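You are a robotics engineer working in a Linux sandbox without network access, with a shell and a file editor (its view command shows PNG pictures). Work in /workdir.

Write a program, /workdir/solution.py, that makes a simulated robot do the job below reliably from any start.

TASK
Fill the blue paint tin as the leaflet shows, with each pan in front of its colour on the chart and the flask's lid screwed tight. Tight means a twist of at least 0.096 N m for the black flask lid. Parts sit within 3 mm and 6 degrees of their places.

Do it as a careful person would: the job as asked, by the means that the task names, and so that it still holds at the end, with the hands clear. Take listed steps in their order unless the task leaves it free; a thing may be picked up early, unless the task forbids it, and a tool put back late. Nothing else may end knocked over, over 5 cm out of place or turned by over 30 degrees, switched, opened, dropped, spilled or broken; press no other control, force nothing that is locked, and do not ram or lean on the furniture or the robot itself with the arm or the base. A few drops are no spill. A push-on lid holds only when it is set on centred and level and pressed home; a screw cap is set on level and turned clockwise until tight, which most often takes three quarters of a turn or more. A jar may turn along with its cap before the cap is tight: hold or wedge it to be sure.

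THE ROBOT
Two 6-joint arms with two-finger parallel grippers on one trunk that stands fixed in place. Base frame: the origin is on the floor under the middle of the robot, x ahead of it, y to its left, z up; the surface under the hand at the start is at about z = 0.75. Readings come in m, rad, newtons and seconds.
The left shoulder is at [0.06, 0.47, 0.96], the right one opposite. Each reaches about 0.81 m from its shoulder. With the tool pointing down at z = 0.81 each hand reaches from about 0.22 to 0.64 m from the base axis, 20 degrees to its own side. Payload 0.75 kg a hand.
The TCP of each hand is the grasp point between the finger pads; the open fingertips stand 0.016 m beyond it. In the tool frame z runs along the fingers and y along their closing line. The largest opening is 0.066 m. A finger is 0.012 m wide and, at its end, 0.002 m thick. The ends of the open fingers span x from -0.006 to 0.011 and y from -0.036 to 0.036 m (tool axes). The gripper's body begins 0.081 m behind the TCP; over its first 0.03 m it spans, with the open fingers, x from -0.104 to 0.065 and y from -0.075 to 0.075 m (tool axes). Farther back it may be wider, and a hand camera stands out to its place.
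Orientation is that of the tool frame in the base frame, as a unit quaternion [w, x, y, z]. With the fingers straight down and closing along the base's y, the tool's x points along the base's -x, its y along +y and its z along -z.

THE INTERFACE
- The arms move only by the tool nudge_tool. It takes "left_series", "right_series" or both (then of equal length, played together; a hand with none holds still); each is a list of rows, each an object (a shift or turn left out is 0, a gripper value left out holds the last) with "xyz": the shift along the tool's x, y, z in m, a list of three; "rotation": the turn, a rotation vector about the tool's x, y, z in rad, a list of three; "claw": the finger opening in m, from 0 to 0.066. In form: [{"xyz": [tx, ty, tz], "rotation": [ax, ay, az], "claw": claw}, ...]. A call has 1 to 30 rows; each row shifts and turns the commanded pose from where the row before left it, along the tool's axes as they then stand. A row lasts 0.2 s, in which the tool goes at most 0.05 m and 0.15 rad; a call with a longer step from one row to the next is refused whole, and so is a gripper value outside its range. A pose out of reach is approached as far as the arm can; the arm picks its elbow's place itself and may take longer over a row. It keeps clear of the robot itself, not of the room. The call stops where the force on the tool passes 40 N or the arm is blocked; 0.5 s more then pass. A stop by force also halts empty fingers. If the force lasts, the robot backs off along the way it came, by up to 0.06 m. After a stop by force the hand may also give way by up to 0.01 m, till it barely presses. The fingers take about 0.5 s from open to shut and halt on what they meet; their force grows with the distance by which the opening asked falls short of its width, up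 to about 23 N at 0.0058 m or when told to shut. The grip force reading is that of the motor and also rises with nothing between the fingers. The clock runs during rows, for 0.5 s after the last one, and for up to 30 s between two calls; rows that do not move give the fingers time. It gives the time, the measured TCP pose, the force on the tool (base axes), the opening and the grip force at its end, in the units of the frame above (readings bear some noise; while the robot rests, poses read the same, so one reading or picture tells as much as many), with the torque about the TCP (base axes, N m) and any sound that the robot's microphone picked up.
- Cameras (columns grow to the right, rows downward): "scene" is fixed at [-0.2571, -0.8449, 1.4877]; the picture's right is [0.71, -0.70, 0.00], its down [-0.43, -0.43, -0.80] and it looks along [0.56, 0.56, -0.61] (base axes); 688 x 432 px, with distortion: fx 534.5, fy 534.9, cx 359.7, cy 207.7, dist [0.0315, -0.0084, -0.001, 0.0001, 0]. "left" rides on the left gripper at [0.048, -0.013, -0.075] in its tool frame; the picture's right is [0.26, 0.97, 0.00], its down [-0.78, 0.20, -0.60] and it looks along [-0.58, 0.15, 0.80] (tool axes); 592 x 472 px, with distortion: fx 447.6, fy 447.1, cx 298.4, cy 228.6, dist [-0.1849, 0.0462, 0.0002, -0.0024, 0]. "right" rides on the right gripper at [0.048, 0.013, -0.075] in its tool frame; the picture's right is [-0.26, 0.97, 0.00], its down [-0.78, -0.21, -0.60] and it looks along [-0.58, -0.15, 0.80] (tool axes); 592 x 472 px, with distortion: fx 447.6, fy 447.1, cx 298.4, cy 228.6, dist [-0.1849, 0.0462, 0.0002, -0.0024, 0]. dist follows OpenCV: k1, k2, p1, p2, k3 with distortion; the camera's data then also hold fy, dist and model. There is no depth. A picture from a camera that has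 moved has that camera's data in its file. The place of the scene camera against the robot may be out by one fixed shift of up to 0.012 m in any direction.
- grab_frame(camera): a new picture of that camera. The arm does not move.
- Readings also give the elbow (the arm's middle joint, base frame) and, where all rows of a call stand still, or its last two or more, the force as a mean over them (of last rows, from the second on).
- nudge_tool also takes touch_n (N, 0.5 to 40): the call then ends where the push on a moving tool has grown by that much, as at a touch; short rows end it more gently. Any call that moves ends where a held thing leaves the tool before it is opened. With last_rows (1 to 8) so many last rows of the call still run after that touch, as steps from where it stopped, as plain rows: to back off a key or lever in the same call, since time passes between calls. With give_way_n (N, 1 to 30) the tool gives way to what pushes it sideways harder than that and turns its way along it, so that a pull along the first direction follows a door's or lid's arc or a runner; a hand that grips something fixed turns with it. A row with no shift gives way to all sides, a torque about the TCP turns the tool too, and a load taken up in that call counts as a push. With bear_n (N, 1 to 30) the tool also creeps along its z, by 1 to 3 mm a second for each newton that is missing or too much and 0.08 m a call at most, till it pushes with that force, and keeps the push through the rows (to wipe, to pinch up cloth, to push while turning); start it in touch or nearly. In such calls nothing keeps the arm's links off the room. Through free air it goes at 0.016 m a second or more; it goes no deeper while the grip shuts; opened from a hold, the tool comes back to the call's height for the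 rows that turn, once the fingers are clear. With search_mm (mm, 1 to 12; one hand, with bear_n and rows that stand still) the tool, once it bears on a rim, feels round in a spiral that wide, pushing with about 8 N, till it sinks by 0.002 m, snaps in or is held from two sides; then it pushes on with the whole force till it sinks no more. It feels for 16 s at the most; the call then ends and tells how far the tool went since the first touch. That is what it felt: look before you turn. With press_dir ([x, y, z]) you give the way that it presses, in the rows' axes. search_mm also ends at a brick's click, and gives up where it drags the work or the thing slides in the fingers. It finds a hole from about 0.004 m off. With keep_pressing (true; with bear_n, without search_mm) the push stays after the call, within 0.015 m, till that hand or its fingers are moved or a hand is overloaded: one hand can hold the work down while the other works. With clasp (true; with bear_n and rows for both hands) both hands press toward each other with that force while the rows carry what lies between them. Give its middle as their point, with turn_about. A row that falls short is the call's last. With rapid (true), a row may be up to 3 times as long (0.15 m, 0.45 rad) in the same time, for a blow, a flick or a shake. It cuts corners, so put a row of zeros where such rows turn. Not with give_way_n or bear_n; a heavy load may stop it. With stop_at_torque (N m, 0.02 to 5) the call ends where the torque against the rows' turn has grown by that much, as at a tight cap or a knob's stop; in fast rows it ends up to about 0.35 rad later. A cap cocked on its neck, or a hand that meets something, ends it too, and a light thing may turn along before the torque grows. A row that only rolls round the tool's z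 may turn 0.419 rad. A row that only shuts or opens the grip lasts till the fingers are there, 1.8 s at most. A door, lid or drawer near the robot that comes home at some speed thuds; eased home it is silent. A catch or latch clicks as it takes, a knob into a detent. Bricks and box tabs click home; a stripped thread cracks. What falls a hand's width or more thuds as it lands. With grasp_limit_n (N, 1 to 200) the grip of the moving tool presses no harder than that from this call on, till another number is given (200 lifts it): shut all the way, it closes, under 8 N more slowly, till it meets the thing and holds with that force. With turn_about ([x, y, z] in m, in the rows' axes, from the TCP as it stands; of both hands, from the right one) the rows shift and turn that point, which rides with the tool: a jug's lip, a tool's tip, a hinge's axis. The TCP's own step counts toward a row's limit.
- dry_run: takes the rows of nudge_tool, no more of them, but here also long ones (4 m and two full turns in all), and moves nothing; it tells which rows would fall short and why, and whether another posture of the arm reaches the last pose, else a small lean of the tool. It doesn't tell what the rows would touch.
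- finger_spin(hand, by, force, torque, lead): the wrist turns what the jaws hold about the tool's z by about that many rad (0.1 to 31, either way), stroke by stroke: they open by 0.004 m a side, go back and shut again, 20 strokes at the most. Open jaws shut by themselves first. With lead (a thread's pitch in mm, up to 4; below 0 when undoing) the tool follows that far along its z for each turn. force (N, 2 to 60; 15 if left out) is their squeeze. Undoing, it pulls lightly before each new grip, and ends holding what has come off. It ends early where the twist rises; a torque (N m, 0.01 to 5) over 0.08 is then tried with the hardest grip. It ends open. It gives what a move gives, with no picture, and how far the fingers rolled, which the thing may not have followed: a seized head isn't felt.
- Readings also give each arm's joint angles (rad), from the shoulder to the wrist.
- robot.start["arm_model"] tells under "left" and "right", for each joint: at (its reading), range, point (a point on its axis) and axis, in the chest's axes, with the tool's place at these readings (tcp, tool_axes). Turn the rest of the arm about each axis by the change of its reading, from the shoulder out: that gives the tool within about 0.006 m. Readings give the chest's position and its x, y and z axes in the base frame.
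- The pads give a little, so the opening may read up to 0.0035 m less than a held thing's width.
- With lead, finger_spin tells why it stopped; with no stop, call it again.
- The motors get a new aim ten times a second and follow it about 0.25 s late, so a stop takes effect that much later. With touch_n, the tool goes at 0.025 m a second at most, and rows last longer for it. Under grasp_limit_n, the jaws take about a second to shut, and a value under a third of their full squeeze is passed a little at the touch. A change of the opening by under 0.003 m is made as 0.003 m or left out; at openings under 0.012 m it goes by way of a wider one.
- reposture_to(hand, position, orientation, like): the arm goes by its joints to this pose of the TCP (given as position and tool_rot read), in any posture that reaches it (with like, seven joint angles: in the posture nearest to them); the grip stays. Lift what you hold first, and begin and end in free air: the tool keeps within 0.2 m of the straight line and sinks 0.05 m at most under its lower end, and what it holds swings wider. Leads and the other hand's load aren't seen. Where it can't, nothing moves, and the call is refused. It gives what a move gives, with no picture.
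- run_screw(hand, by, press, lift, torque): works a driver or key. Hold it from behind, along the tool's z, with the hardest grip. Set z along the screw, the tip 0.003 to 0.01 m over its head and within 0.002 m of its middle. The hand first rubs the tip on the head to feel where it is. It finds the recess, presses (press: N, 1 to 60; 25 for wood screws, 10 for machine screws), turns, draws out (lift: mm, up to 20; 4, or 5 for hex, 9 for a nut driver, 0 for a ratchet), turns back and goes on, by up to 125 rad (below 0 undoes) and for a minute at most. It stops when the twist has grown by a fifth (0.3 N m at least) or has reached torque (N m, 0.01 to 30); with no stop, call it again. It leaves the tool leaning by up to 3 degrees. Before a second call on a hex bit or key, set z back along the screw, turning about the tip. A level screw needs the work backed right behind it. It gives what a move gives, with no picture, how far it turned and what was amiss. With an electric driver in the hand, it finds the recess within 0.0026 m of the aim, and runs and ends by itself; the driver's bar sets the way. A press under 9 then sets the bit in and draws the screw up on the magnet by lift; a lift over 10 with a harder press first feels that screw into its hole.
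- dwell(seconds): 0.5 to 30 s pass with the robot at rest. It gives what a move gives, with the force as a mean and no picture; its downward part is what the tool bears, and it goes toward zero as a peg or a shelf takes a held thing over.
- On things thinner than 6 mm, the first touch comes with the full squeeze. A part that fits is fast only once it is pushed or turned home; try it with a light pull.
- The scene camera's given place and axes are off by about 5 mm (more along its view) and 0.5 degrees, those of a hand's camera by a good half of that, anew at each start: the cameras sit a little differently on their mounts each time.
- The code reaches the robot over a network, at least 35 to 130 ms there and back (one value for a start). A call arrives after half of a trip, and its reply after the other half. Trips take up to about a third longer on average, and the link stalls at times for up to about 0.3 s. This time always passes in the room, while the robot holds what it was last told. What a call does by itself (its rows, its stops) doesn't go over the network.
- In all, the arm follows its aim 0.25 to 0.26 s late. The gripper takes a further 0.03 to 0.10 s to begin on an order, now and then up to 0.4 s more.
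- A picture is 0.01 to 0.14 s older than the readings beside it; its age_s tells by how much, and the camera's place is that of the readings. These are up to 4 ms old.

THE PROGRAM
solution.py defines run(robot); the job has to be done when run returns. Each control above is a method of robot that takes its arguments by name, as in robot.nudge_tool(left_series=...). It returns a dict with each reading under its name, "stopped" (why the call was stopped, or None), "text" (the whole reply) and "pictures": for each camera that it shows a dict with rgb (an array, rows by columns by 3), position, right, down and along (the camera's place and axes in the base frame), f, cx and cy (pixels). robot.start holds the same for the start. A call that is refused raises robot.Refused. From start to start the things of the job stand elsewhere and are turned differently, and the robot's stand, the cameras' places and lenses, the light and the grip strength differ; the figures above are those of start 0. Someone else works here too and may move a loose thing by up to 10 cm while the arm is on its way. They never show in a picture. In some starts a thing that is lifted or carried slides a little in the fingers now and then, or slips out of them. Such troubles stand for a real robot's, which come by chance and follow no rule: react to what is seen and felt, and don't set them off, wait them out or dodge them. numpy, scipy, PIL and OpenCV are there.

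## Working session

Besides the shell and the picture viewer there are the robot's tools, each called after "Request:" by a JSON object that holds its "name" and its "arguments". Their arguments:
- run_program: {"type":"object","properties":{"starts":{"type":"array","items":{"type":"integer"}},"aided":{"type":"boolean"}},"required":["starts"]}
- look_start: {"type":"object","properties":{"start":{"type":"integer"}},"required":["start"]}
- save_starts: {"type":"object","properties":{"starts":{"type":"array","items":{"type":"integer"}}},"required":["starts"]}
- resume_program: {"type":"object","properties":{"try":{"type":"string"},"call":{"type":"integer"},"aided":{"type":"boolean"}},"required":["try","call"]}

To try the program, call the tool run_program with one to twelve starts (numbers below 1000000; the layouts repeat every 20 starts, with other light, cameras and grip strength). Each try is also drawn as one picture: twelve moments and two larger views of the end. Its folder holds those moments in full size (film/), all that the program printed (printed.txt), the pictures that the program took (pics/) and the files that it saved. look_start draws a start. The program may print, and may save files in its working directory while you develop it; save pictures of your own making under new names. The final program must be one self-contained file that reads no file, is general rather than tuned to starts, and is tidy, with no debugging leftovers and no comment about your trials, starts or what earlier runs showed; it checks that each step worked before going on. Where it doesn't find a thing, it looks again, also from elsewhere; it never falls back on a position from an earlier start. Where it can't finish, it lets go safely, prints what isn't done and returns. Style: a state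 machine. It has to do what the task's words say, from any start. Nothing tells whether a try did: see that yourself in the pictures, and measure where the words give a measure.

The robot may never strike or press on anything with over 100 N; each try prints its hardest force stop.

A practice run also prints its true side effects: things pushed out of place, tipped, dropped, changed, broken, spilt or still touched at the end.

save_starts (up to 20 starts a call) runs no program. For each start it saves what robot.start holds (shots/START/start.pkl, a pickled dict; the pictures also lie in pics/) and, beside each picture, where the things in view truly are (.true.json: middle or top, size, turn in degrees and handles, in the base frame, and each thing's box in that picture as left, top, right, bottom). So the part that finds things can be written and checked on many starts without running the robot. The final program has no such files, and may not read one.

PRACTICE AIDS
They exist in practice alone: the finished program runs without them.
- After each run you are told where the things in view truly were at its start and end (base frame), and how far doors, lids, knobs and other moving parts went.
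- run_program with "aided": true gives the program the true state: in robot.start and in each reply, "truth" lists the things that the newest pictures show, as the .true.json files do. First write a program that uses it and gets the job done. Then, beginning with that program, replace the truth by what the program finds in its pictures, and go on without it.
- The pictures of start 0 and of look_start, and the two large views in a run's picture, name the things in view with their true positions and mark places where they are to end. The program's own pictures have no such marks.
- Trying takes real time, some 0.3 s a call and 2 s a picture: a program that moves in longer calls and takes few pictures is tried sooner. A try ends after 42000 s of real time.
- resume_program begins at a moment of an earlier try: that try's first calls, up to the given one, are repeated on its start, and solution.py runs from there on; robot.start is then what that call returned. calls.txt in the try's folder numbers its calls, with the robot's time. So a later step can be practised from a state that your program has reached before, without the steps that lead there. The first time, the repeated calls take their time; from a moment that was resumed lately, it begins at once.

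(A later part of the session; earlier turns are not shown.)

Request:
{"name": "run_program", "arguments": {"starts": [0,3,5,6,7,8,9,10]}}

```text
start 0: the program ran to its end; ended at 531 s after 318 calls; force stops 0; side effects: none; picture: runs/017_start0/film.png
truly, at the start (base frame, m): yellow paint pan middle [0.34, -0.23, 0.762], turned -65.0 degrees; orange paint pan middle [0.393, 0.165, 0.762], turned -97.0 degrees; red paint pan middle [0.393, -0.165, 0.762], turned -87.0 degrees; purple paint pan middle [0.333, 0.225, 0.762], turned -90.0 degrees; blue paint pan middle [0.333, -0.165, 0.762], turned -94.0 degrees; teal paint pan middle [0.393, 0.225, 0.762], turned -82.0 degrees; green paint pan middle [0.333, 0.165, 0.762], turned -92.0 degrees; brown paint pan middle [0.393, -0.225, 0.762], turned -84.0 degrees; red travel brush middle [0.467, 0.208, 0.77], turned -33.0 degrees; square water flask middle [0.467, -0.175, 0.774], turned -90.0 degrees; black flask lid middle [0.448, -0.236, 0.763], turned -95.0 degrees; blue paint tin middle [0.352, 0.0, 0.769], turned -90.0 degrees; paint parts board middle [0.405, 0.0, 0.761], turned -90.0 degrees; paint tin lid middle [0.456, 0.0, 0.762], turned to 180.0 degrees (shut 0.0, open 180.0); eraser middle [0.6, -0.275, 0.756], turned -65.0 degrees; watercolour block middle [0.64, -0.115, 0.754], turned -90.0 degrees
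truly, at the end (base frame, m): yellow paint pan middle [0.365, 0.101, 0.779], turned 91.0 degrees; orange paint pan middle [0.366, 0.078, 0.779], turned 91.0 degrees; red paint pan middle [0.366, 0.055, 0.779], turned -89.0 degrees; purple paint pan middle [0.366, 0.033, 0.779], turned -89.0 degrees; blue paint pan middle [0.367, 0.01, 0.779], turned -90.0 degrees; teal paint pan middle [0.367, -0.013, 0.779], turned -89.0 degrees; green paint pan middle [0.367, -0.035, 0.779], turned -90.0 degrees; brown paint pan middle [0.367, -0.058, 0.779], turned -89.0 degrees; red travel brush middle [0.327, 0.03, 0.78], turned -178.0 degrees; square water flask middle [0.353, -0.093, 0.778], turned -90.0 degrees; black flask lid middle [0.353, -0.093, 0.794], turned -93.0 degrees; paint tin leaflet middle [0.406, -0.578, 0.883], turned -92.0 degrees
truly, parts that move: paint tin lid turns from 0 (shut) to 180 (open) degrees: 180 at the start, 180 to 180 on the way, 180 at the end
 lid
   look 75 right True [ 0.1  0.  -0.   0.4 -0.1 -0.1] t 393.4
     fit flask lid 0.84 [  0.2 -89.7  51.3   0.   -0.1   0.6]
     fit flask lid 0.84 [  0.2 -89.7  51.3  -0.2  -0.1   0.6]
CAP flask lid
     move 8 [ 0.1  2.6  0.8  0.3 -1.8  0.6] q3 1.47
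     move 8 [0.1 2.3 1.1 0.7 0.8 2. ] q3 1.47
     move 8 [ 0.2  0.7  0.4 -2.4 -0.3 -0.6] q3 1.48
   look 76 right True [-0.   0.  -0.  -0.1 -0.   0.1] t 397.4
     fit flask lid 0.93 [  0.2 -91.9  45.2  -0.2  -0.   -0. ]
     fit flask lid 0.91 [  0.2 -92.   45.2  -1.   -0.   -0. ]
     move 2 [ 0.4  0.5  2.5 -4.   0.9  2.9] q3 1.48
   look 77 right True [-0.1  0.1  0.  -0.   0.  -1.3] t 400.1
     fit flask lid 0.91 [  0.3 -92.2  35.4  -0.3   0.    0.1]
     fit flask lid 0.91 [  0.4 -92.4  35.4  -1.9   0.1   0.1]
TURN flask lid
     twists [16.  5.  9.  6. 15.  7. 11.  9.  7. 10. 10.  6. 11. 16.] 14 [  0.4 -91.2  32.9  -0.1  -0.3 170.2]
REGRIP flask lid
     move 10 [-1.   0.2  0.3  2.9  0.7  3.9] q3 1.50
   look 78 right True [-0.3 -0.6  0.   0.   0.  -0.9] t 430.0
TURN flask lid
     twists [15. 15.  9.  8.  7. 11. 13.  8.  6. 12.  7. 14. 11.  9.] 28 [  1.1 -91.2  29.4  -0.4  -0.2 170.4]
REGRIP flask lid
     move 10 [ 0.7  0.6 -0.2  3.9  2.3 -0.5] q3 1.49
   look 79 right True [-0.7 -0.4  0.  -0.   0.  -1. ] t 461.4
TURN flask lid
     twists [ 7. 10. 19.  9. 10.  5.  6. 15. 13.  8.  8.  8.  9. 14.] 42 [  0.7 -91.4  30.2  -0.3  -0.3 170.2]
REGRIP flask lid
     move 10 [-0.1 -0.5 -0.4 -2.3  5.7 -3.5] q3 1.48
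   look 80 right True [-0.6 -0.4  0.  -0.1  0.  -1.2] t 492.9
TURN flask lid
     twists [ 9. 14.  5. 12.  9. 10.  7.  9. 11. 10. 17. 26. 34. 27.] 54 [   0.4  -91.7   30.3    0.2    0.2 -149.7]
RELEASE flask lid
   look 81 right True [ 0.7 -0.8  1.3  1.  -1.9 -4.7] t 515.3
     fit flask lid 0.93 [  -0.2  -92.1   31.2    0.    -0.2 -149.7]
INSPECT None
   look 82 left True [-1.5 -0.6 -0.  -0.2  0.6 -9.7] t 525.6
     fit yellow pan 1.0 [ 15.2 100.5  17.    0.    0.   -0.1]
     fit orange pan 1.0 [15.3 77.7 17.  -0.   0.1  0.1]
     fit red pan 1.0 [15.2 55.1 16.7  0.   0.2 -0.1]
     fit purple pan 1.0 [15.4 32.4 16.4  0.2  0.3  0.1]
     fit blue pan 1.0 [15.3  9.6 16.7  0.1  0.2 -0.5]
     fit teal pan 1.0 [ 15.2 -13.3  16.4   0.4   0.3  -0. ]
     fit green pan 1.0 [ 15.5 -36.1  16.3   0.5   0.4  -0.1]
     fit brown pan 1.0 [ 15.3 -59.1  16.8   0.2   0.2   0.1]
     fit brush 1.0 [-24.6  30.1  24.3   0.   -0.    0.1]
     fit flask lid 1.0 [  0.1 -92.7  30.8   0.2   0.1  -0. ]
FINISH None

start 3: the program ran to its end; ended at 613 s after 377 calls; force stops 0; side effects: none; picture: runs/017_start3/film.png
truly, at the start (base frame, m): yellow paint pan middle [0.246, -0.222, 0.762], turned 172.0 degrees; orange paint pan middle [0.293, 0.165, 0.762], turned -97.0 degrees; red paint pan middle [0.293, -0.165, 0.762], turned -87.0 degrees; purple paint pan middle [0.233, 0.225, 0.762], turned -90.0 degrees; blue paint pan middle [0.233, -0.165, 0.762], turned -94.0 degrees; teal paint pan middle [0.293, 0.225, 0.762], turned -82.0 degrees; green paint pan middle [0.233, 0.165, 0.762], turned -92.0 degrees; brown paint pan middle [0.293, -0.225, 0.762], turned -84.0 degrees; red travel brush middle [0.367, 0.208, 0.77], turned -33.0 degrees; square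 water flask middle [0.367, -0.175, 0.774], turned -90.0 degrees; black flask lid middle [0.377, -0.247, 0.763], turned -177.0 degrees; paint tin lid middle [0.356, 0.0, 0.762], turned to 180.0 degrees (shut 0.0, open 180.0); blue paint tin middle [0.252, 0.0, 0.769], turned -90.0 degrees; paint parts board middle [0.305, 0.0, 0.761], turned -90.0 degrees; paint rag middle [0.533, 0.072, 0.759], its own corners [[0.612, 0.128, 0.754], [0.626, 0.044, 0.753], [0.474, -0.023, 0.753], [0.449, 0.141, 0.754]], 80% lying open; eraser middle [0.5, -0.275, 0.756], turned -65.0 degrees
truly, at the end (base frame, m): yellow paint pan middle [0.268, 0.103, 0.779], turned -91.0 degrees; orange paint pan middle [0.268, 0.081, 0.779], turned -90.0 degrees; red paint pan middle [0.268, 0.058, 0.779], turned -90.0 degrees; purple paint pan middle [0.268, 0.035, 0.779], turned -90.0 degrees; blue paint pan middle [0.268, 0.013, 0.779], turned -90.0 degrees; teal paint pan middle [0.269, -0.01, 0.779], turned -89.0 degrees; green paint pan middle [0.268, -0.033, 0.779], turned -90.0 degrees; brown paint pan middle [0.268, -0.055, 0.779], turned -90.0 degrees; red travel brush middle [0.229, 0.033, 0.78], turned -179.0 degrees; square water flask middle [0.254, -0.09, 0.778], turned -1.0 degrees; black flask lid middle [0.254, -0.09, 0.794], turned -177.0 degrees; paint tin leaflet middle [0.332, -0.578, 0.883], turned -97.0 degrees; eraser middle [0.5, -0.275, 0.756], turned -65.0 degrees
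truly, parts that move: paint tin lid turns from 0 (shut) to 180 (open) degrees: 180 at the start, 180 to 180 on the way, 180 at the end
 move 8 [ 0.   0.3  0.2 -0.5 -4.  -3.3] q3 1.76
   look 94 right True [0.  0.  0.  0.3 0.  0.1] t 442.1
     fit flask lid 0.93 [  0.1 -92.5  45.1  -0.   -0.2  -0.2]
     fit flask lid 0.95 [  0.2 -92.6  45.1  -1.6  -0.2  -0.2]
     move 2 [ 0.4  0.2  2.3  0.1 -1.3  0.2] q3 1.76
   look 95 right True [-0.2 -0.1  0.1  0.2  0.1 -0.1] t 444.9
     fit flask lid 0.93 [  0.3 -92.7  35.5  -0.   -0.1   0. ]
     fit flask lid 0.91 [  0.3 -92.8  35.4  -1.4  -0.1   0. ]
TURN flask lid
     twists [ 9. 13. 15. 15. 11. 20. 17. 23. 18. 15. 13. 21. 22. 19.] 16 [   0.8  -90.8   34.9    0.3    0.8 -179.8]
REGRIP flask lid
     move 10 [-0.2  0.1 -0.2 -0.6 -0.1  1. ] q3 1.77
   look 96 right True [-0.6 -0.7  0.  -0.   0.  -1.5] t 478.4
TURN flask lid
     twists [10. 19. 17. 17. 19. 13. 14. 11. 16. 16. 24. 17. 18. 20.] 30 [   0.9  -90.3   30.9    0.5    0.8 -179.5]
REGRIP flask lid
     move 10 [-0.5  0.8  0.   1.7  1.1  4.8] q3 1.76
   look 97 right True [-0.6 -0.6 -0.  -0.1  0.  -2.3] t 511.1
TURN flask lid
     twists [11. 11. 17. 16. 21. 23. 26. 21. 25. 23. 24. 19. 18. 23.] 47 [  1.3 -90.6  30.5  -0.2  -0.7 175.7]
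REGRIP flask lid
     move 10 [-0.4  0.8  0.4  3.8 -0.6 -1.1] q3 1.76
   look 98 right True [-0.8 -0.3 -0.  -0.1  0.1  0.1] t 546.4
TURN flask lid
     twists [24. 26. 25. 21. 15. 18. 18. 19. 14. 14. 30. 28. 40. 30.] 70 [  0.8 -90.7  29.6  -0.3  -0.5 175.9]
REGRIP flask lid
     move 10 [-0.1 -0.5  0.2 -0.3  0.4 -4.2] q3 1.76
   look 99 right True [-0.6 -0.8 -0.  -0.1  0.1 -3.1] t 588.2
     move 10 [ 0.5 -0.2  0.3 -0.7 -1.5  3. ] q3 1.75
TURN flask lid
     twists [25. 21. 15. 18. 18. 19. 14. 14. 30. 28. 40. 30. 37. 30.] 72 [  0.  -92.   31.9   0.1  -0.2  -9. ]
RELEASE flask lid
   look 100 right True [-0.1 -0.2 -0.   0.   0.1  2.2] t 596.4
     fit flask lid 1.0 [ -0.2 -93.3  31.2   0.1  -0.1  -9. ]
INSPECT None
   look 101 left True [-2.4 -1.6  0.1 -1.3  0.6 -8.6] t 608.0
     fit yellow pan 1.0 [ 15.3 100.4  16.6  -0.2   0.2  -0.8]
     fit orange pan 1.0 [15.  77.6 16.6 -0.1  0.2 -0.1]
     fit red pan 1.0 [15.1 55.2 16.2 -0.1  0.3 -0.3]
     fit purple pan 1.0 [15.1 32.3 16.3  0.   0.3  0.2]
     fit blue pan 1.0 [15.2  9.5 16.3  0.1  0.3 -0. ]
     fit teal pan 1.0 [ 15.3 -13.1  16.3   0.2   0.3   0. ]
     fit green pan 1.0 [ 15.  -36.   16.3   0.3   0.3   0. ]
     fit brown pan 1.0 [ 15.2 -58.5  16.8   0.1   0.1   0. ]
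     fit brush 1.0 [-24.6  29.8  24.2  -0.   -0.    0. ]
     fit flask lid 0.95 [ -0.1 -92.5  31.    0.    0.1   0. ]
FINISH None

start 5: the program ran to its end; ended at 582 s after 348 calls; force stops 0; side effects: none; picture: runs/017_start5/film.png
truly, at the start (base frame, m): yellow paint pan middle [0.414, -0.124, 0.762], turned 0.0 degrees; orange paint pan middle [0.493, 0.265, 0.762], turned -97.0 degrees; red paint pan middle [0.493, -0.065, 0.762], turned -87.0 degrees; purple paint pan middle [0.433, 0.325, 0.762], turned -90.0 degrees; blue paint pan middle [0.433, -0.065, 0.762], turned -94.0 degrees; teal paint pan middle [0.493, 0.325, 0.762], turned -82.0 degrees; green paint pan middle [0.42, 0.279, 0.762], turned -136.0 degrees; brown paint pan middle [0.493, -0.125, 0.762], turned -84.0 degrees; red travel brush middle [0.567, 0.308, 0.77], turned -31.0 degrees; square water flask middle [0.554, -0.063, 0.774], turned 89.0 degrees; black flask lid middle [0.567, -0.145, 0.763], turned -90.0 degrees; blue paint tin middle [0.452, 0.1, 0.769], turned -90.0 degrees; paint parts board middle [0.505, 0.1, 0.761], turned -90.0 degrees; paint tin lid middle [0.556, 0.1, 0.762], turned to 180.0 degrees (shut 0.0, open 180.0); paint tin leaflet middle [0.526, -0.477, 0.883], turned -95.0 degrees; eraser middle [0.7, -0.175, 0.756], turned -65.0 degrees
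truly, at the end (base frame, m): yellow paint pan middle [0.464, 0.201, 0.779], turned 89.0 degrees; orange paint pan middle [0.464, 0.179, 0.779], turned 90.0 degrees; red paint pan middle [0.464, 0.156, 0.779], turned -90.0 degrees; purple paint pan middle [0.464, 0.134, 0.779], turned -90.0 degrees; blue paint pan middle [0.464, 0.111, 0.779], turned -90.0 degrees; teal paint pan middle [0.464, 0.089, 0.779], turned -90.0 degrees; green paint pan middle [0.464, 0.066, 0.779], turned 90.0 degrees; brown paint pan middle [0.464, 0.044, 0.779], turned -90.0 degrees; red travel brush middle [0.424, 0.13, 0.78], turned -179.0 degrees; square water flask middle [0.449, 0.009, 0.778], turned 179.0 degrees; black flask lid middle [0.449, 0.009, 0.794], turned -14.0 degrees; paint tin leaflet middle [0.526, -0.477, 0.883], turned -95.0 degrees
truly, parts that move: paint tin lid turns from 0 (shut) to 180 (open) degrees: 180 at the start, 180 to 180 on the way, 180 at the end
7.  9. 12. 13. 11.  8. 12. 13.  9.  5.  6. 10.] 20 [  0.5 -92.   32.    0.2   0.1 -89.9]
REGRIP flask lid
     move 10 [ 0.3  0.4  1.  -0.3  1.8  0.4] q3 0.95
   look 87 right True [-0.1 -0.3 -0.  -0.   0.1  0. ] t 482.4
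TURN flask lid
     twists [13. 11.  8. 12. 13.  9.  5.  6. 10. 10.  5. 12.  8.  7.] 25 [  0.7 -92.2  31.9   0.    0.  -89.9]
REGRIP flask lid
     move 10 [ 0.1  1.5  0.9  2.5 -0.4  1.4] q3 0.95
   look 88 right True [-0.1  0.2  0.   0.  -0.1 -0.5] t 497.1
     move 10 [-0.9  1.  -0.1  2.1  2.3  0.2] q3 0.96
TURN flask lid
     twists [ 9.  5.  6. 10. 10.  5. 12.  8.  7.  7.  5.  5. 11.  4.] 30 [ -0.4 -91.8  32.    0.1  -0.1 -89.7]
REGRIP flask lid
     move 10 [ 0.3 -0.2 -0.2 -0.2  0.1  4.2] q3 0.96
   look 89 right True [ 0.1  0.1  0.   0.1 -0.  -0.5] t 512.9
TURN flask lid
     twists [ 5. 12.  8.  7.  7.  5.  5. 11.  4.  7.  8. 11.  8.  9.] 35 [  0.7 -92.4  32.6   0.3  -0.1 -89.6]
REGRIP flask lid
     move 10 [ 0.9  0.7  1.   3.1  4.2 -1.7] q3 0.95
   look 90 right True [-0.3  0.   0.   0.  -0.1 -0.5] t 527.5
TURN flask lid
     twists [ 5.  5. 11.  4.  7.  8. 11.  8.  9. 15. 11. 10. 10.  7.] 40 [  0.9 -92.6  32.    0.4   0.1 -90. ]
REGRIP flask lid
     move 10 [ 0.8  0.1  0.4  5.   0.9 -2.8] q3 0.96
   look 91 right True [-0.3  0.2 -0.  -0.1 -0.   0.1] t 542.1
TURN flask lid
     twists [ 8. 11.  8.  9. 15. 11. 10. 10.  7.  8.  7. 11.  9. 10.] 45 [  0.2 -91.9  32.6  -0.1   0.3 -89.8]
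REGRIP flask lid
     move 10 [ 0.5  0.5  0.8  1.7  4.  -5.6] q3 0.95
   look 92 right True [-0.2 -0.1  0.   0.  -0.  -1.1] t 556.7
TURN flask lid
     twists [15. 11. 10. 10.  7.  8.  7. 11.  9. 10. 10. 15. 28. 28.] 49 [ -0.1 -91.8  32.6  -0.   -0.2 -65. ]
RELEASE flask lid
   look 93 right True [ 0.5 -1.  -0.3 -0.4  2.3  3.1] t 566.8
     fit flask lid 0.93 [  0.  -92.8  30.1  -0.4   0.1 -65. ]
INSPECT None
   look 94 left True [-0.   0.5 -0.3  0.1  2.   0.3] t 577.5
     fit yellow pan 1.0 [ 15.1 100.1  17.1   0.   -0.   -0.6]
     fit orange pan 1.0 [15.3 77.6 17.1  0.1  0.   0. ]
     fit red pan 1.0 [15.2 55.  16.7 -0.   0.1  0.1]
     fit purple pan 1.0 [15.4 32.2 16.4  0.   0.2  0. ]
     fit blue pan 1.0 [15.3  9.5 16.8  0.   0.1  0. ]
     fit teal pan 1.0 [ 15.1 -13.1  16.5   0.2   0.2   0.1]
     fit green pan 1.0 [ 15.1 -35.6  16.5   0.3   0.2  -0.1]
     fit brown pan 1.0 [ 15.3 -58.3  16.3   0.4   0.3  -0.1]
     fit brush 1.0 [-24.7  28.1  24.5  -0.   -0.    0. ]
     fit flask lid 0.96 [ -0.2 -92.4  31.2   0.1   0.    0. ]
FINISH None

start 6: the program ran to its end; ended at 476 s after 330 calls; force stops 0; side effects: none; picture: runs/017_start6/film.png
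truly, at the start (base frame, m): yellow paint pan middle [0.233, -0.075, 0.762], turned -85.0 degrees; orange paint pan middle [0.293, 0.315, 0.762], turned -97.0 degrees; red paint pan middle [0.309, -0.008, 0.762], turned 20.0 degrees; purple paint pan middle [0.252, 0.359, 0.762], turned -176.0 degrees; blue paint pan middle [0.233, -0.015, 0.762], turned -94.0 degrees; teal paint pan middle [0.293, 0.375, 0.762], turned -82.0 degrees; green paint pan middle [0.233, 0.315, 0.762], turned -92.0 degrees; brown paint pan middle [0.308, -0.093, 0.762], turned 153.0 degrees; red travel brush middle [0.367, 0.358, 0.77], turned -34.0 degrees; square water flask middle [0.367, -0.025, 0.774], turned -90.0 degrees; black flask lid middle [0.367, -0.095, 0.763], turned -90.0 degrees; eraser middle [0.5, -0.125, 0.756], turned -65.0 degrees; paint tin lid middle [0.356, 0.15, 0.762], turned to 180.0 degrees (shut 0.0, open 180.0); watercolour block middle [0.54, 0.035, 0.754], turned -90.0 degrees; paint parts board middle [0.305, 0.15, 0.761], turned -90.0 degrees; blue paint tin middle [0.252, 0.15, 0.769], turned -90.0 degrees
truly, at the end (base frame, m): yellow paint pan middle [0.269, 0.251, 0.779], turned -90.0 degrees; orange paint pan middle [0.269, 0.229, 0.779], turned 90.0 degrees; red paint pan middle [0.269, 0.206, 0.779], turned -90.0 degrees; purple paint pan middle [0.269, 0.184, 0.779], turned 90.0 degrees; blue paint pan middle [0.269, 0.161, 0.779], turned -90.0 degrees; teal paint pan middle [0.268, 0.139, 0.779], turned -90.0 degrees; green paint pan middle [0.268, 0.116, 0.779], turned -90.0 degrees; brown paint pan middle [0.268, 0.093, 0.779], turned 90.0 degrees; red travel brush middle [0.229, 0.182, 0.78], turned -177.0 degrees; square water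 flask middle [0.367, -0.025, 0.774], turned -90.0 degrees; black flask lid middle [0.367, -0.095, 0.763], turned -90.0 degrees; paint tin leaflet middle [0.354, -0.415, 0.883], turned -82.0 degrees; blue paint tin middle [0.253, 0.151, 0.769], turned -90.0 degrees; paint tin lid middle [0.357, 0.151, 0.762], turned to 180.0 degrees (shut 0.0, open 180.0); paint parts board middle [0.305, 0.15, 0.761], turned -90.0 degrees; creature sketch middle [0.584, -0.473, 0.835], its own corners [[0.501, -0.354, 0.797], [0.501, -0.592, 0.796], [0.667, -0.591, 0.874], [0.667, -0.354, 0.874]], 93% lying open
truly, parts that move: paint tin lid turns from 0 (shut) to 180 (open) degrees: 180 at the start, 180 to 180 on the way, 180 at the end
0.3 -0.1] t 436.8
     fit brush 0.93 [-24.9  28.2  22.1   0.6  -0.    0.2]
     move 10 [-0.1 -1.4  0.1  2.1 -0.4 -6. ] q3 2.13
     move 10 [ 0.4 -0.2  0.2  0.3 -2.2  8. ] q3 2.14
     gap 7.8 held [-0.   0.2 -0.2  0.   0.   0. ]
CARRY brush
   look 110 left True [ 0.   0.   0.  -0.2 -0.1 -0.2] t 443.5
     fit brush 0.85 [-24.2  31.5  45.2   0.   -0.2  -0.1]
     fit brush 0.98 [-24.4  31.2  46.8   2.4  -0.2   0. ]
LAY_IN brush
     move 8 [ 0.3 -0.2 -0.1  0.9  1.9  3.7] q3 2.17
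   look 111 left True [ 0.1 -0.   0.   0.  -0.1  0.4] t 445.3
     fit brush 0.98 [-24.6  29.5  32.2  -0.1   0.1   0.3]
     fit brush 1.0 [-24.6  30.2  32.3  -0.7   0.1   0.2]
     move 2 [-0.3  0.7  0.4  2.7  0.4  0.5] q3 2.17
   look 112 left True [-0.  -0.1  0.  -0.1 -0.  -0.3] t 447.7
     fit brush 0.91 [-25.3  32.3  24.5   0.2   0.   -0.1]
     fit brush 0.91 [-25.3  32.1  24.6   0.5   0.   -0. ]
RELEASE brush
   look 113 left True [ 0.   0.  -0.2  0.4  0.4  0.3] t 452.5
     fit brush 1.0 [-24.9  29.5  21.2   0.2  -0.   -0. ]
Trouble: the brush does not sit in its place
RECOVER brush
PLAN brush left cost 0.0 tilt 0 final
PICK brush
   look 114 left True [-0.  -0.  -0.1  0.1  0.1 -0.7] t 454.1
     fit brush 1.0 [-24.8  29.   20.7   0.7  -0.    0.1]
     seen [('brush', [-25, 28, 19])]
     move 10 [ 0.5  0.2 -0.4  1.  -1.8  1.6] q3 2.14
   look 115 left True [ 0.  -0.1  0.  -0.4 -0.   0.4] t 456.1
     fit brush 0.87 [-25.1  30.3  22.6   0.4  -0.   -0.1]
     move 10 [-0.1  0.4 -0.5  2.3  1.4  2.6] q3 2.15
     gap 7.8 held [ 0.  -0.4  0.2 -0.1 -0.   0. ]
CARRY brush
   look 116 left True [ 0.   0.1 -0.   0.3  0.2  0.2] t 461.6
     fit brush 0.92 [-24.8  31.1  44.8  -0.1  -0.1  -0.2]
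     fit brush 0.98 [-25.   31.4  46.1   1.1  -0.1  -0.1]
LAY_IN brush
     move 8 [ 0.5 -0.1 -0.6  0.4 -1.1 -2.2] q3 2.14
   look 117 left True [-0.1  0.1  0.   0.1  0.3  0.2] t 463.4
     fit brush 1.0 [-24.7  30.8  32.8   0.1  -0.   -0.2]
     fit brush 1.0 [-24.7  30.5  33.    0.7  -0.   -0.1]
     move 2 [ 0.6 -0.1  0.6  1.6 -2.3 -2.8] q3 2.14
   look 118 left True [-0.2  0.1  0.  -0.1 -0.   1.1] t 465.8
     fit brush 0.96 [-24.6  29.8  24.6   0.1  -0.1  -0. ]
     fit brush 0.96 [-24.6  30.   24.6  -0.2  -0.1  -0.1]
RELEASE brush
   look 119 left True [ 0.3 -0.2  0.1 -0.4 -0.4 -0.8] t 470.5
     fit brush 1.0 [-24.3  27.3  21.4   0.2  -0.    0. ]
Trouble: the brush does not sit in its place
RECOVER brush
FINISH brush
Not done: the brush.
Not done: the flask.
Not done: the flask lid.

start 7: the program ran to its end; ended at 528 s after 269 calls; force stops 0; side effects: none; picture: runs/017_start7/film.png
truly, at the start (base frame, m): yellow paint pan middle [0.336, -0.141, 0.762], turned 139.0 degrees; orange paint pan middle [0.393, 0.265, 0.762], turned -97.0 degrees; red paint pan middle [0.393, -0.065, 0.762], turned -87.0 degrees; purple paint pan middle [0.333, 0.325, 0.762], turned -90.0 degrees; blue paint pan middle [0.333, -0.065, 0.762], turned -94.0 degrees; teal paint pan middle [0.393, 0.325, 0.762], turned -82.0 degrees; green paint pan middle [0.325, 0.257, 0.762], turned -43.0 degrees; brown paint pan middle [0.393, -0.125, 0.762], turned -84.0 degrees; red travel brush middle [0.467, 0.308, 0.77], turned -33.0 degrees; square water flask middle [0.467, -0.075, 0.774], turned -90.0 degrees; black flask lid middle [0.478, -0.132, 0.763], turned -12.0 degrees; blue paint tin middle [0.352, 0.1, 0.769], turned -90.0 degrees; paint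 parts board middle [0.405, 0.1, 0.761], turned -90.0 degrees; paint tin lid middle [0.456, 0.1, 0.762], turned to 180.0 degrees (shut 0.0, open 180.0); paint rag middle [0.633, 0.172, 0.759], its own corners [[0.712, 0.228, 0.754], [0.726, 0.144, 0.753], [0.574, 0.077, 0.753], [0.549, 0.241, 0.754]], 80% lying open
truly, at the end (base frame, m): yellow paint pan middle [0.366, 0.201, 0.779], turned 90.0 degrees; orange paint pan middle [0.366, 0.178, 0.779], turned 90.0 degrees; red paint pan middle [0.365, 0.156, 0.779], turned -90.0 degrees; purple paint pan middle [0.366, 0.133, 0.779], turned -90.0 degrees; blue paint pan middle [0.366, 0.111, 0.779], turned -90.0 degrees; teal paint pan middle [0.365, 0.088, 0.779], turned -90.0 degrees; green paint pan middle [0.365, 0.065, 0.779], turned -90.0 degrees; brown paint pan middle [0.365, 0.042, 0.779], turned -90.0 degrees; red travel brush middle [0.326, 0.129, 0.78], turned -177.0 degrees; square water flask middle [0.467, -0.075, 0.774], turned -90.0 degrees; black flask lid middle [0.478, -0.132, 0.763], turned -12.0 degrees; paint tin leaflet middle [0.435, -0.487, 0.883], turned -86.0 degrees
truly, parts that move: paint tin lid turns from 0 (shut) to 180 (open) degrees: 180 at the start, 180 to 180 on the way, 180 at the end
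[-24, 27, 22])]
PLAN brush right cost 18.0 tilt 25 final
PICK brush
   look 71 right True [ 0.   0.1  0.   0.4  0.1 -0.3] t 378.9
     fit brush 1.0 [-24.5  27.3  22.6  -0.2   0.   -0.1]
     seen []
     seen []
Trouble: the brush is not where it was
RECOVER brush
SEARCH brush
   look 72 left True [0.2 0.2 0.1 0.2 0.6 0.9] t 390.9
     seen [('brush', [-24, 27, 22])]
PLAN brush right cost 17.9 tilt 25 final
PICK brush
   look 73 right True [-0.  -0.  -0.1 -0.1  0.1 -0.1] t 402.6
     fit brush 1.0 [-24.6  27.2  23.2  -0.1   0.   -0.2]
     seen []
     seen []
Trouble: the brush is not where it was
RECOVER brush
SEARCH brush
   look 74 left True [-0.1 -0.2 -0.1  0.2 -0.3 -0.2] t 414.6
     seen [('brush', [-24, 27, 22])]
PLAN brush right cost 18.1 tilt 25 final
PICK brush
   look 75 right True [ 0.1 -0.  -0.   0.   0.   0. ] t 426.4
     fit brush 1.0 [-24.6  27.2  22.5  -0.2   0.   -0.2]
     seen []
     seen []
Trouble: the brush is not where it was
RECOVER brush
SEARCH brush
   look 76 left True [-0.   0.1  0.   0.4 -0.5 -0.1] t 438.4
     seen [('brush', [-24, 27, 21])]
PLAN brush right cost 18.3 tilt 25 final
PICK brush
   look 77 right True [-0.   0.   0.   0.1 -0.   0.1] t 450.2
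     fit brush 1.0 [-24.5  27.2  22.7  -0.1   0.   -0.2]
     seen []
     seen []
Trouble: the brush is not where it was
RECOVER brush
SEARCH brush
   look 78 left True [ 0.  -0.1 -0.1 -0.4  0.6 -0. ] t 462.2
     seen [('brush', [-24, 27, 21])]
PLAN brush right cost 18.2 tilt 25 final
PICK brush
   look 79 right True [-0.  0. -0.  0. -0. -0.] t 473.9
     fit brush 1.0 [-24.5  27.2  22.8  -0.2   0.   -0.2]
     seen []
     seen []
Trouble: the brush is not where it was
RECOVER brush
SEARCH brush
   look 80 left True [-0.1 -0.1 -0.2 -0.1  0.3 -0.5] t 485.9
     seen [('brush', [-24, 27, 21])]
PLAN brush right cost 18.3 tilt 25 final
PICK brush
   look 81 right True [-0.  -0.   0.  -0.1 -0.   0. ] t 497.7
     fit brush 1.0 [-24.4  27.3  22.6  -0.1   0.   -0.2]
     seen []
     seen []
Trouble: the brush is not where it was
RECOVER brush
SEARCH brush
   look 82 left True [ 0.2  0.1 -0.   0.1 -0.3  0.6] t 509.7
     seen [('brush', [-24, 27, 21])]
PLAN brush right cost 18.4 tilt 25 final
PICK brush
   look 83 right True [-0.  -0.   0.   0.1  0.   0.1] t 521.4
     fit brush 1.0 [-24.4  27.3  22.5  -0.1   0.   -0.2]
     seen []
     seen []
Trouble: the brush is not where it was
RECOVER brush
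FINISH brush
Not done: the brush.
Not done: the flask.
Not done: the flask lid.

start 8: the program ran to its end; ended at 279 s after 159 calls; force stops 0; side effects: none; picture: runs/017_start8/film.png
truly, at the start (base frame, m): yellow paint pan middle [0.233, -0.175, 0.762], turned -85.0 degrees; orange paint pan middle [0.299, 0.206, 0.762], turned 120.0 degrees; red paint pan middle [0.31, -0.106, 0.762], turned -86.0 degrees; purple paint pan middle [0.233, 0.275, 0.762], turned -90.0 degrees; blue paint pan middle [0.233, -0.115, 0.762], turned -94.0 degrees; teal paint pan middle [0.293, 0.275, 0.762], turned -82.0 degrees; green paint pan middle [0.233, 0.215, 0.762], turned -92.0 degrees; brown paint pan middle [0.293, -0.175, 0.762], turned -84.0 degrees; red travel brush middle [0.367, 0.258, 0.77], turned -34.0 degrees; square water flask middle [0.367, -0.125, 0.774], turned -90.0 degrees; black flask lid middle [0.381, -0.183, 0.763], turned -62.0 degrees; eraser middle [0.5, -0.225, 0.756], turned -65.0 degrees; blue paint tin middle [0.252, 0.05, 0.769], turned -90.0 degrees; paint tin lid middle [0.356, 0.05, 0.762], turned to 180.0 degrees (shut 0.0, open 180.0); paint parts board middle [0.305, 0.05, 0.761], turned -90.0 degrees; watercolour block middle [0.54, -0.065, 0.754], turned -90.0 degrees
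truly, at the end (base frame, m): yellow paint pan middle [0.233, -0.175, 0.762], turned -85.0 degrees; orange paint pan middle [0.299, 0.206, 0.762], turned 120.0 degrees; red paint pan middle [0.31, -0.106, 0.762], turned -86.0 degrees; purple paint pan middle [0.233, 0.275, 0.762], turned -90.0 degrees; blue paint pan middle [0.233, -0.115, 0.762], turned -94.0 degrees; teal paint pan middle [0.293, 0.275, 0.762], turned -82.0 degrees; green paint pan middle [0.233, 0.215, 0.762], turned -92.0 degrees; brown paint pan middle [0.293, -0.175, 0.762], turned -84.0 degrees; red travel brush middle [0.367, 0.258, 0.77], turned -34.0 degrees; square water flask middle [0.367, -0.125, 0.774], turned -90.0 degrees; black flask lid middle [0.381, -0.183, 0.763], turned -62.0 degrees; paint tin leaflet middle [0.364, -0.519, 0.883], turned -96.0 degrees
truly, parts that move: paint tin lid turns from 0 (shut) to 180 (open) degrees: 180 at the start, 180 to 180 on the way, 180 at the end
 move 10 [ 0.3 -0.5 15.8  8.2 -4.2 -1.2] q3 1.97
     move 10 [ 0.4  0.6 15.9  7.7 -1.2 -2.4] q3 1.96
Trouble: the fingers missed the yellow pan
RECOVER yellow pan
SEARCH yellow pan
   look 33 right True [ 0.   0.1  0.1  0.1 -0.1 -0. ] t 233.0
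     seen [('yellow pan', [-20, -225, 1]), ('red pan', [59, -156, -2]), ('blue pan', [-19, -165, -2]), ('brown pan', [43, -226, -3]), ('flask', [116, -175, 0]), ('flask lid', [128, -234, 1])]
PLAN yellow pan right cost 3.6 tilt 15 final
PICK yellow pan
   look 34 right False [0. 0. 0. 0. 0. 0.] t 238.0
     fit yellow pan 1.0 [ -18.6 -223.6    0.8   -0.    -0.4 -175. ]
     seen [('yellow pan', [-19, -224, -1]), ('brown pan', [42, -224, 0])]
     move 10 [ 0.3 -1.2 15.3  7.9 -0.7 -3.2] q3 1.96
     move 10 [ 1.6  1.1 16.  13.6 -4.2  0.4] q3 1.96
     move 10 [ 1.4  0.5 16.1 11.4 -3.8 -1.4] q3 1.96
   look 35 right False [0. 0. 0. 0. 0. 0.] t 243.2
     fit yellow pan 1.0 [ -18.7 -223.8    0.4   -0.    -0.8 -175. ]
     move 10 [ 0.4 -1.7 14.7  4.9 -0.4 -0.6] q3 1.97
     move 10 [ 1.1 -0.1 14.8 10.9 -2.8 -0.1] q3 1.97
     move 10 [ 0.6  0.1 14.4 10.   0.1 -0.3] q3 1.96
Trouble: the fingers missed the yellow pan
RECOVER yellow pan
SEARCH yellow pan
   look 36 right True [ 0.1 -0.  -0.  -0.3 -0.   0.2] t 254.9
     seen [('yellow pan', [-20, -225, 1]), ('red pan', [59, -156, -2]), ('blue pan', [-19, -165, -2]), ('brown pan', [42, -226, -3]), ('flask', [117, -175, -1]), ('flask lid', [127, -233, 1])]
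PLAN yellow pan right cost 3.6 tilt 15 final
PICK yellow pan
   look 37 right False [0. 0. 0. 0. 0. 0.] t 259.8
     fit yellow pan 1.0 [ -18.7 -223.6    0.5    0.3   -0.4 -174.9]
     seen [('yellow pan', [-19, -225, -1]), ('brown pan', [42, -224, -1])]
     move 10 [ 0.1 -1.1 13.5  7.6 -0.9  1.3] q3 1.97
     move 10 [ 1.4  0.5 14.1 11.3 -8.4 -3.2] q3 1.96
     move 10 [ 1.1  1.2 13.6 11.7 -6.9 -4.5] q3 1.96
   look 38 right False [0. 0. 0. 0. 0. 0.] t 265.3
     fit yellow pan 1.0 [ -18.8 -223.7    0.2    0.1   -0.9 -174.8]
     move 10 [ 0.7 -0.7 13.1  4.8 -4.5  0. ] q3 1.97
     move 10 [ 1.1  1.  13.3 14.  -5.9 -1.6] q3 1.97
     move 10 [ 1.2  0.8 12.5 12.1 -6.4 -2.7] q3 1.97
Trouble: the fingers missed the yellow pan
RECOVER yellow pan
FINISH yellow pan
Not done: the yellow pan.
Not done: the orange pan.
Not done: the red pan.
Not done: the purple pan.
Not done: the blue pan.
Not done: the teal pan.
Not done: the green pan.
Not done: the brown pan.
Not done: the brush.
Not done: the flask.
Not done: the flask lid.

start 9: the program ran to its end; ended at 551 s after 341 calls; force stops 0; side effects: none; picture: runs/017_start9/film.png
truly, at the start (base frame, m): yellow paint pan middle [0.283, -0.125, 0.762], turned -85.0 degrees; orange paint pan middle [0.353, 0.27, 0.762], turned -32.0 degrees; red paint pan middle [0.343, -0.065, 0.762], turned -87.0 degrees; purple paint pan middle [0.283, 0.325, 0.762], turned -90.0 degrees; blue paint pan middle [0.283, -0.065, 0.762], turned -94.0 degrees; teal paint pan middle [0.343, 0.325, 0.762], turned -82.0 degrees; green paint pan middle [0.283, 0.265, 0.762], turned -92.0 degrees; brown paint pan middle [0.352, -0.144, 0.762], turned -150.0 degrees; red travel brush middle [0.417, 0.308, 0.77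], turned -33.0 degrees; square water flask middle [0.417, -0.075, 0.774], turned -90.0 degrees; black flask lid middle [0.417, -0.145, 0.763], turned -90.0 degrees; eraser middle [0.55, -0.175, 0.756], turned -65.0 degrees; paint tin lid middle [0.406, 0.1, 0.762], turned to 180.0 degrees (shut 0.0, open 180.0); blue paint tin middle [0.302, 0.1, 0.769], turned -90.0 degrees; paint parts board middle [0.355, 0.1, 0.761], turned -90.0 degrees; watercolour block middle [0.59, -0.015, 0.754], turned -90.0 degrees
truly, at the end (base frame, m): yellow paint pan middle [0.317, 0.201, 0.779], turned -90.0 degrees; orange paint pan middle [0.317, 0.179, 0.779], turned -90.0 degrees; red paint pan middle [0.317, 0.156, 0.779], turned -90.0 degrees; purple paint pan middle [0.317, 0.133, 0.779], turned -90.0 degrees; blue paint pan middle [0.317, 0.111, 0.779], turned -90.0 degrees; teal paint pan middle [0.318, 0.089, 0.779], turned -90.0 degrees; green paint pan middle [0.318, 0.066, 0.779], turned -90.0 degrees; brown paint pan middle [0.318, 0.043, 0.779], turned -90.0 degrees; red travel brush middle [0.277, 0.129, 0.78], turned -178.0 degrees; square water flask middle [0.303, 0.008, 0.778], turned -1.0 degrees; black flask lid middle [0.303, 0.008, 0.794], turned -87.0 degrees; paint tin leaflet middle [0.395, -0.456, 0.883], turned -81.0 degrees
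truly, parts that move: paint tin lid turns from 0 (shut) to 180 (open) degrees: 180 at the start, 180 to 180 on the way, 180 at the end
   look 86 right True [ 0.1 -0.1 -0.2 -0.2  0.2 -0.2] t 408.0
     fit flask lid 0.91 [ -1.6 -93.4  50.4  -0.2   0.1   0.3]
     fit flask lid 0.93 [ -1.6 -93.5  50.4  -1.3   0.1   0.3]
CAP flask lid
     move 8 [-0.8  1.  -1.1  0.5 -0.5 -1. ] q3 1.15
     move 8 [-0.7 -0.1 -1.  -4.2  0.1 -2.9] q3 1.15
     move 8 [-0.2 -0.5 -1.  -2.4  3.5 -2.4] q3 1.15
   look 87 right True [ 0.   0.  -0.  -0.2 -0.   0.2] t 411.9
     fit flask lid 0.81 [ -0.2 -93.3  43.9  -0.2   0.2  -0.1]
     fit flask lid 0.84 [ -0.2 -93.4  43.9  -2.1   0.2  -0.1]
     move 2 [ 0.3  1.   2.3 -2.   1.1  1.9] q3 1.15
   look 88 right True [ 0.  -0.1  0.1 -0.1 -0.1 -0.7] t 414.4
     fit flask lid 0.79 [  0.3 -92.1  35.4  -0.2   0.    0.1]
     fit flask lid 0.84 [  0.4 -92.5  35.6  -3.5   0.1   0.1]
TURN flask lid
     twists [18. 15. 21. 17. 10. 14. 13. 18. 14. 16. 12. 18.] 12 [  -0.1  -90.9   34.     0.3    0.3 -179.8]
REGRIP flask lid
     move 10 [ 0.7  0.2 -0.2 -0.6  1.  -3.9] q3 1.16
   look 89 right True [-0.4 -0.2 -0.1 -0.4  0.  -0.5] t 443.0
TURN flask lid
     twists [11. 22. 13. 14. 19. 17.  9. 15. 12. 18. 13. 18. 12. 17.] 26 [  0.2 -90.7  30.5  -0.1  -0.5 170. ]
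REGRIP flask lid
     move 10 [ 1.   0.2 -0.   0.2 -1.9 -1.5] q3 1.16
   look 90 right True [-0.8 -0.3 -0.  -0.2  0.  -1.3] t 474.4
TURN flask lid
     twists [11. 16. 24. 17. 28. 23. 21. 23. 21. 16. 14. 20. 15. 19.] 46 [ -0.1 -91.1  29.8  -0.3  -0.5 170.4]
REGRIP flask lid
     move 10 [ 0.6  0.5  0.4 -2.2 -1.4 -2.4] q3 1.15
   look 91 right True [-0.5 -0.2  0.   0.2 -0.1 -3.1] t 512.1
TURN flask lid
     twists [15. 19. 14. 14. 16. 12. 10. 15. 14. 12. 15. 21. 36. 40.] 58 [  -0.3  -90.6   30.4    0.3    0.5 -159.3]
RELEASE flask lid
   look 92 right True [ 0.2 -1.4  0.4 -3.6 -2.9  0.7] t 535.0
     fit flask lid 0.93 [  -0.   -92.    31.3    0.3   -0.3 -159.3]
INSPECT None
   look 93 left True [-1.3 -0.3 -0.4  0.5  0.8 -6.9] t 545.9
     fit yellow pan 1.0 [ 15.3 100.1  17.2   0.1  -0.1  -0.1]
     fit orange pan 1.0 [15.2 77.9 17.3  0.1 -0.1  0. ]
     fit red pan 1.0 [15.2 55.3 16.9 -0.   0.1 -0. ]
     fit purple pan 1.0 [15.3 32.3 16.6  0.   0.2 -0. ]
     fit blue pan 1.0 [15.1  9.9 16.9  0.   0.  -0.3]
     fit teal pan 1.0 [ 15.3 -12.7  16.7   0.1   0.1  -0. ]
     fit green pan 1.0 [ 15.4 -35.5  16.6   0.2   0.2  -0. ]
     fit brown pan 1.0 [ 15.2 -58.6  16.4   0.4   0.2  -0.3]
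     fit brush 1.0 [-25.3  27.7  24.6  -0.   -0.   -0.1]
     fit flask lid 0.98 [ -0.2 -92.4  31.3   0.1   0.    0. ]
FINISH None

start 10: the program ran to its end; ended at 541 s after 315 calls; force stops 0; side effects: none; picture: runs/017_start10/film.png
truly, at the start (base frame, m): yellow paint pan middle [0.333, -0.225, 0.762], turned -85.0 degrees; orange paint pan middle [0.393, 0.165, 0.762], turned -97.0 degrees; red paint pan middle [0.393, -0.165, 0.762], turned -87.0 degrees; purple paint pan middle [0.317, 0.242, 0.762], turned 149.0 degrees; blue paint pan middle [0.319, -0.154, 0.762], turned -167.0 degrees; teal paint pan middle [0.393, 0.225, 0.762], turned -82.0 degrees; green paint pan middle [0.333, 0.165, 0.762], turned -92.0 degrees; brown paint pan middle [0.38, -0.221, 0.762], turned -68.0 degrees; red travel brush middle [0.467, 0.208, 0.77], turned -31.0 degrees; square water flask middle [0.453, -0.177, 0.774], turned 28.0 degrees; black flask lid middle [0.467, -0.245, 0.763], turned -90.0 degrees; blue paint tin middle [0.352, 0.0, 0.769], turned -90.0 degrees; paint parts board middle [0.405, 0.0, 0.761], turned -90.0 degrees; paint tin lid middle [0.456, 0.0, 0.762], turned to 180.0 degrees (shut 0.0, open 180.0); eraser middle [0.6, -0.275, 0.756], turned -65.0 degrees; watercolour block middle [0.64, -0.115, 0.754], turned -90.0 degrees
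truly, at the end (base frame, m): yellow paint pan middle [0.365, 0.099, 0.779], turned 91.0 degrees; orange paint pan middle [0.365, 0.077, 0.779], turned 90.0 degrees; red paint pan middle [0.366, 0.054, 0.779], turned -90.0 degrees; purple paint pan middle [0.366, 0.031, 0.779], turned 90.0 degrees; blue paint pan middle [0.366, 0.009, 0.779], turned -90.0 degrees; teal paint pan middle [0.366, -0.014, 0.779], turned -90.0 degrees; green paint pan middle [0.366, -0.036, 0.779], turned -90.0 degrees; brown paint pan middle [0.367, -0.059, 0.779], turned -90.0 degrees; red travel brush middle [0.326, 0.027, 0.78], turned -178.0 degrees; square water flask middle [0.352, -0.094, 0.778], turned 180.0 degrees; black flask lid middle [0.352, -0.094, 0.794], turned -90.0 degrees; paint tin leaflet middle [0.466, -0.564, 0.883], turned -92.0 degrees
truly, parts that move: paint tin lid turns from 0 (shut) to 180 (open) degrees: 180 at the start, 180 to 180 on the way, 180 at the end
k lid
   look 70 right True [-0.   0.  -0.   0.3  0.1  0.3] t 385.1
     fit flask lid 0.86 [ -2.4 -92.2  50.9  -0.1  -0.2   0.3]
     fit flask lid 0.9 [ -2.3 -92.3  50.8  -2.2  -0.2   0.3]
CAP flask lid
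     move 8 [ 0.6  1.2  1.   4.3 -3.1  4.7] q3 1.48
     move 8 [-0.3  0.1  1.  -0.9  0.8  4.2] q3 1.48
     move 8 [-0.7 -0.2  0.1 -4.3  2.2  5. ] q3 1.48
   look 71 right True [ 0.  -0.   0.   0.4  0.  -0.3] t 389.0
     fit flask lid 0.86 [ -0.7 -93.1  45.2  -0.3   0.1   0.3]
     fit flask lid 0.93 [ -0.6 -93.2  45.1  -3.1   0.1   0.3]
     move 2 [-0.3  0.4  2.3 -1.8 -0.8 -3.1] q3 1.49
   look 72 right True [ 0.2 -0.2  0.   0.1  0.1 -0.4] t 391.8
     fit flask lid 0.81 [ -0.1 -92.7  35.4  -0.2  -0.   -0.2]
     fit flask lid 0.86 [ -0.1 -92.9  35.3  -2.7  -0.   -0.2]
TURN flask lid
     twists [12. 15. 12. 24. 12. 12. 10. 10. 20. 21. 21. 20. 24. 15.] 16 [  0.9 -90.5  34.3  -0.4  -0.6 170.2]
REGRIP flask lid
     move 10 [ 0.2 -0.5 -0.2 -1.4  0.9  5.2] q3 1.50
   look 73 right True [-0.6 -0.1 -0.  -0.2  0.2 -0.3] t 424.0
TURN flask lid
     twists [11. 10. 20. 16. 13.  7. 22. 11. 22. 20. 16. 22.  7. 21.] 35 [  0.7 -90.8  31.3  -0.3  -0.4 175.4]
REGRIP flask lid
     move 10 [ 0.5 -0.   0.1  0.5  0.4 -3.6] q3 1.50
   look 74 right True [-0.1 -0.1 -0.  -0.   0.2 -0.1] t 460.8
TURN flask lid
     twists [14. 13. 19. 17.  9. 20. 19. 21. 18.  7.  6. 10.  9. 20.] 53 [  0.8 -90.7  30.5  -0.1  -0.5 170.1]
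REGRIP flask lid
     move 10 [ 0.8 -0.4 -0.9  0.1  0.9 -5. ] q3 1.50
   look 75 right True [-0.5 -0.3 -0.  -0.1  0.2 -0.2] t 496.9
TURN flask lid
     twists [10. 10. 10. 14. 21. 16. 13. 11. 13. 22. 31. 27. 41. 33.] 69 [   0.6  -90.7   31.1    0.2    0.2 -159.8]
RELEASE flask lid
   look 76 right True [-0.6 -1.8 -0.2 -4.   3.2 -2.4] t 524.2
     fit flask lid 0.95 [  -0.1  -92.1   31.3   -0.1   -0.2 -159.8]
INSPECT None
   look 77 left True [-0.8 -0.4 -0.1 -1.1  0.5  7.6] t 535.2
     fit yellow pan 1.0 [15.2 99.9 17.3  0.1 -0.  -0.1]
     fit orange pan 1.0 [15.3 77.8 17.2  0.   0.  -0.1]
     fit red pan 1.0 [15.2 54.8 17.  -0.   0.1 -0.7]
     fit purple pan 1.0 [15.3 32.1 16.7  0.1  0.2 -0.2]
     fit blue pan 1.0 [15.4  9.4 16.9  0.   0.1 -0.3]
     fit teal pan 1.0 [ 15.2 -13.1  16.5   0.3   0.2  -0.2]
     fit green pan 1.0 [ 15.4 -36.   16.4   0.5   0.4  -0.2]
     fit brown pan 1.0 [ 15.4 -58.9  16.5   0.3   0.5  -0.4]
     fit brush 1.0 [-24.6  28.   24.6  -0.   -0.    0. ]
     fit flask lid 1.0 [ -0.1 -92.5  30.9   0.1   0.    0. ]
FINISH None
```

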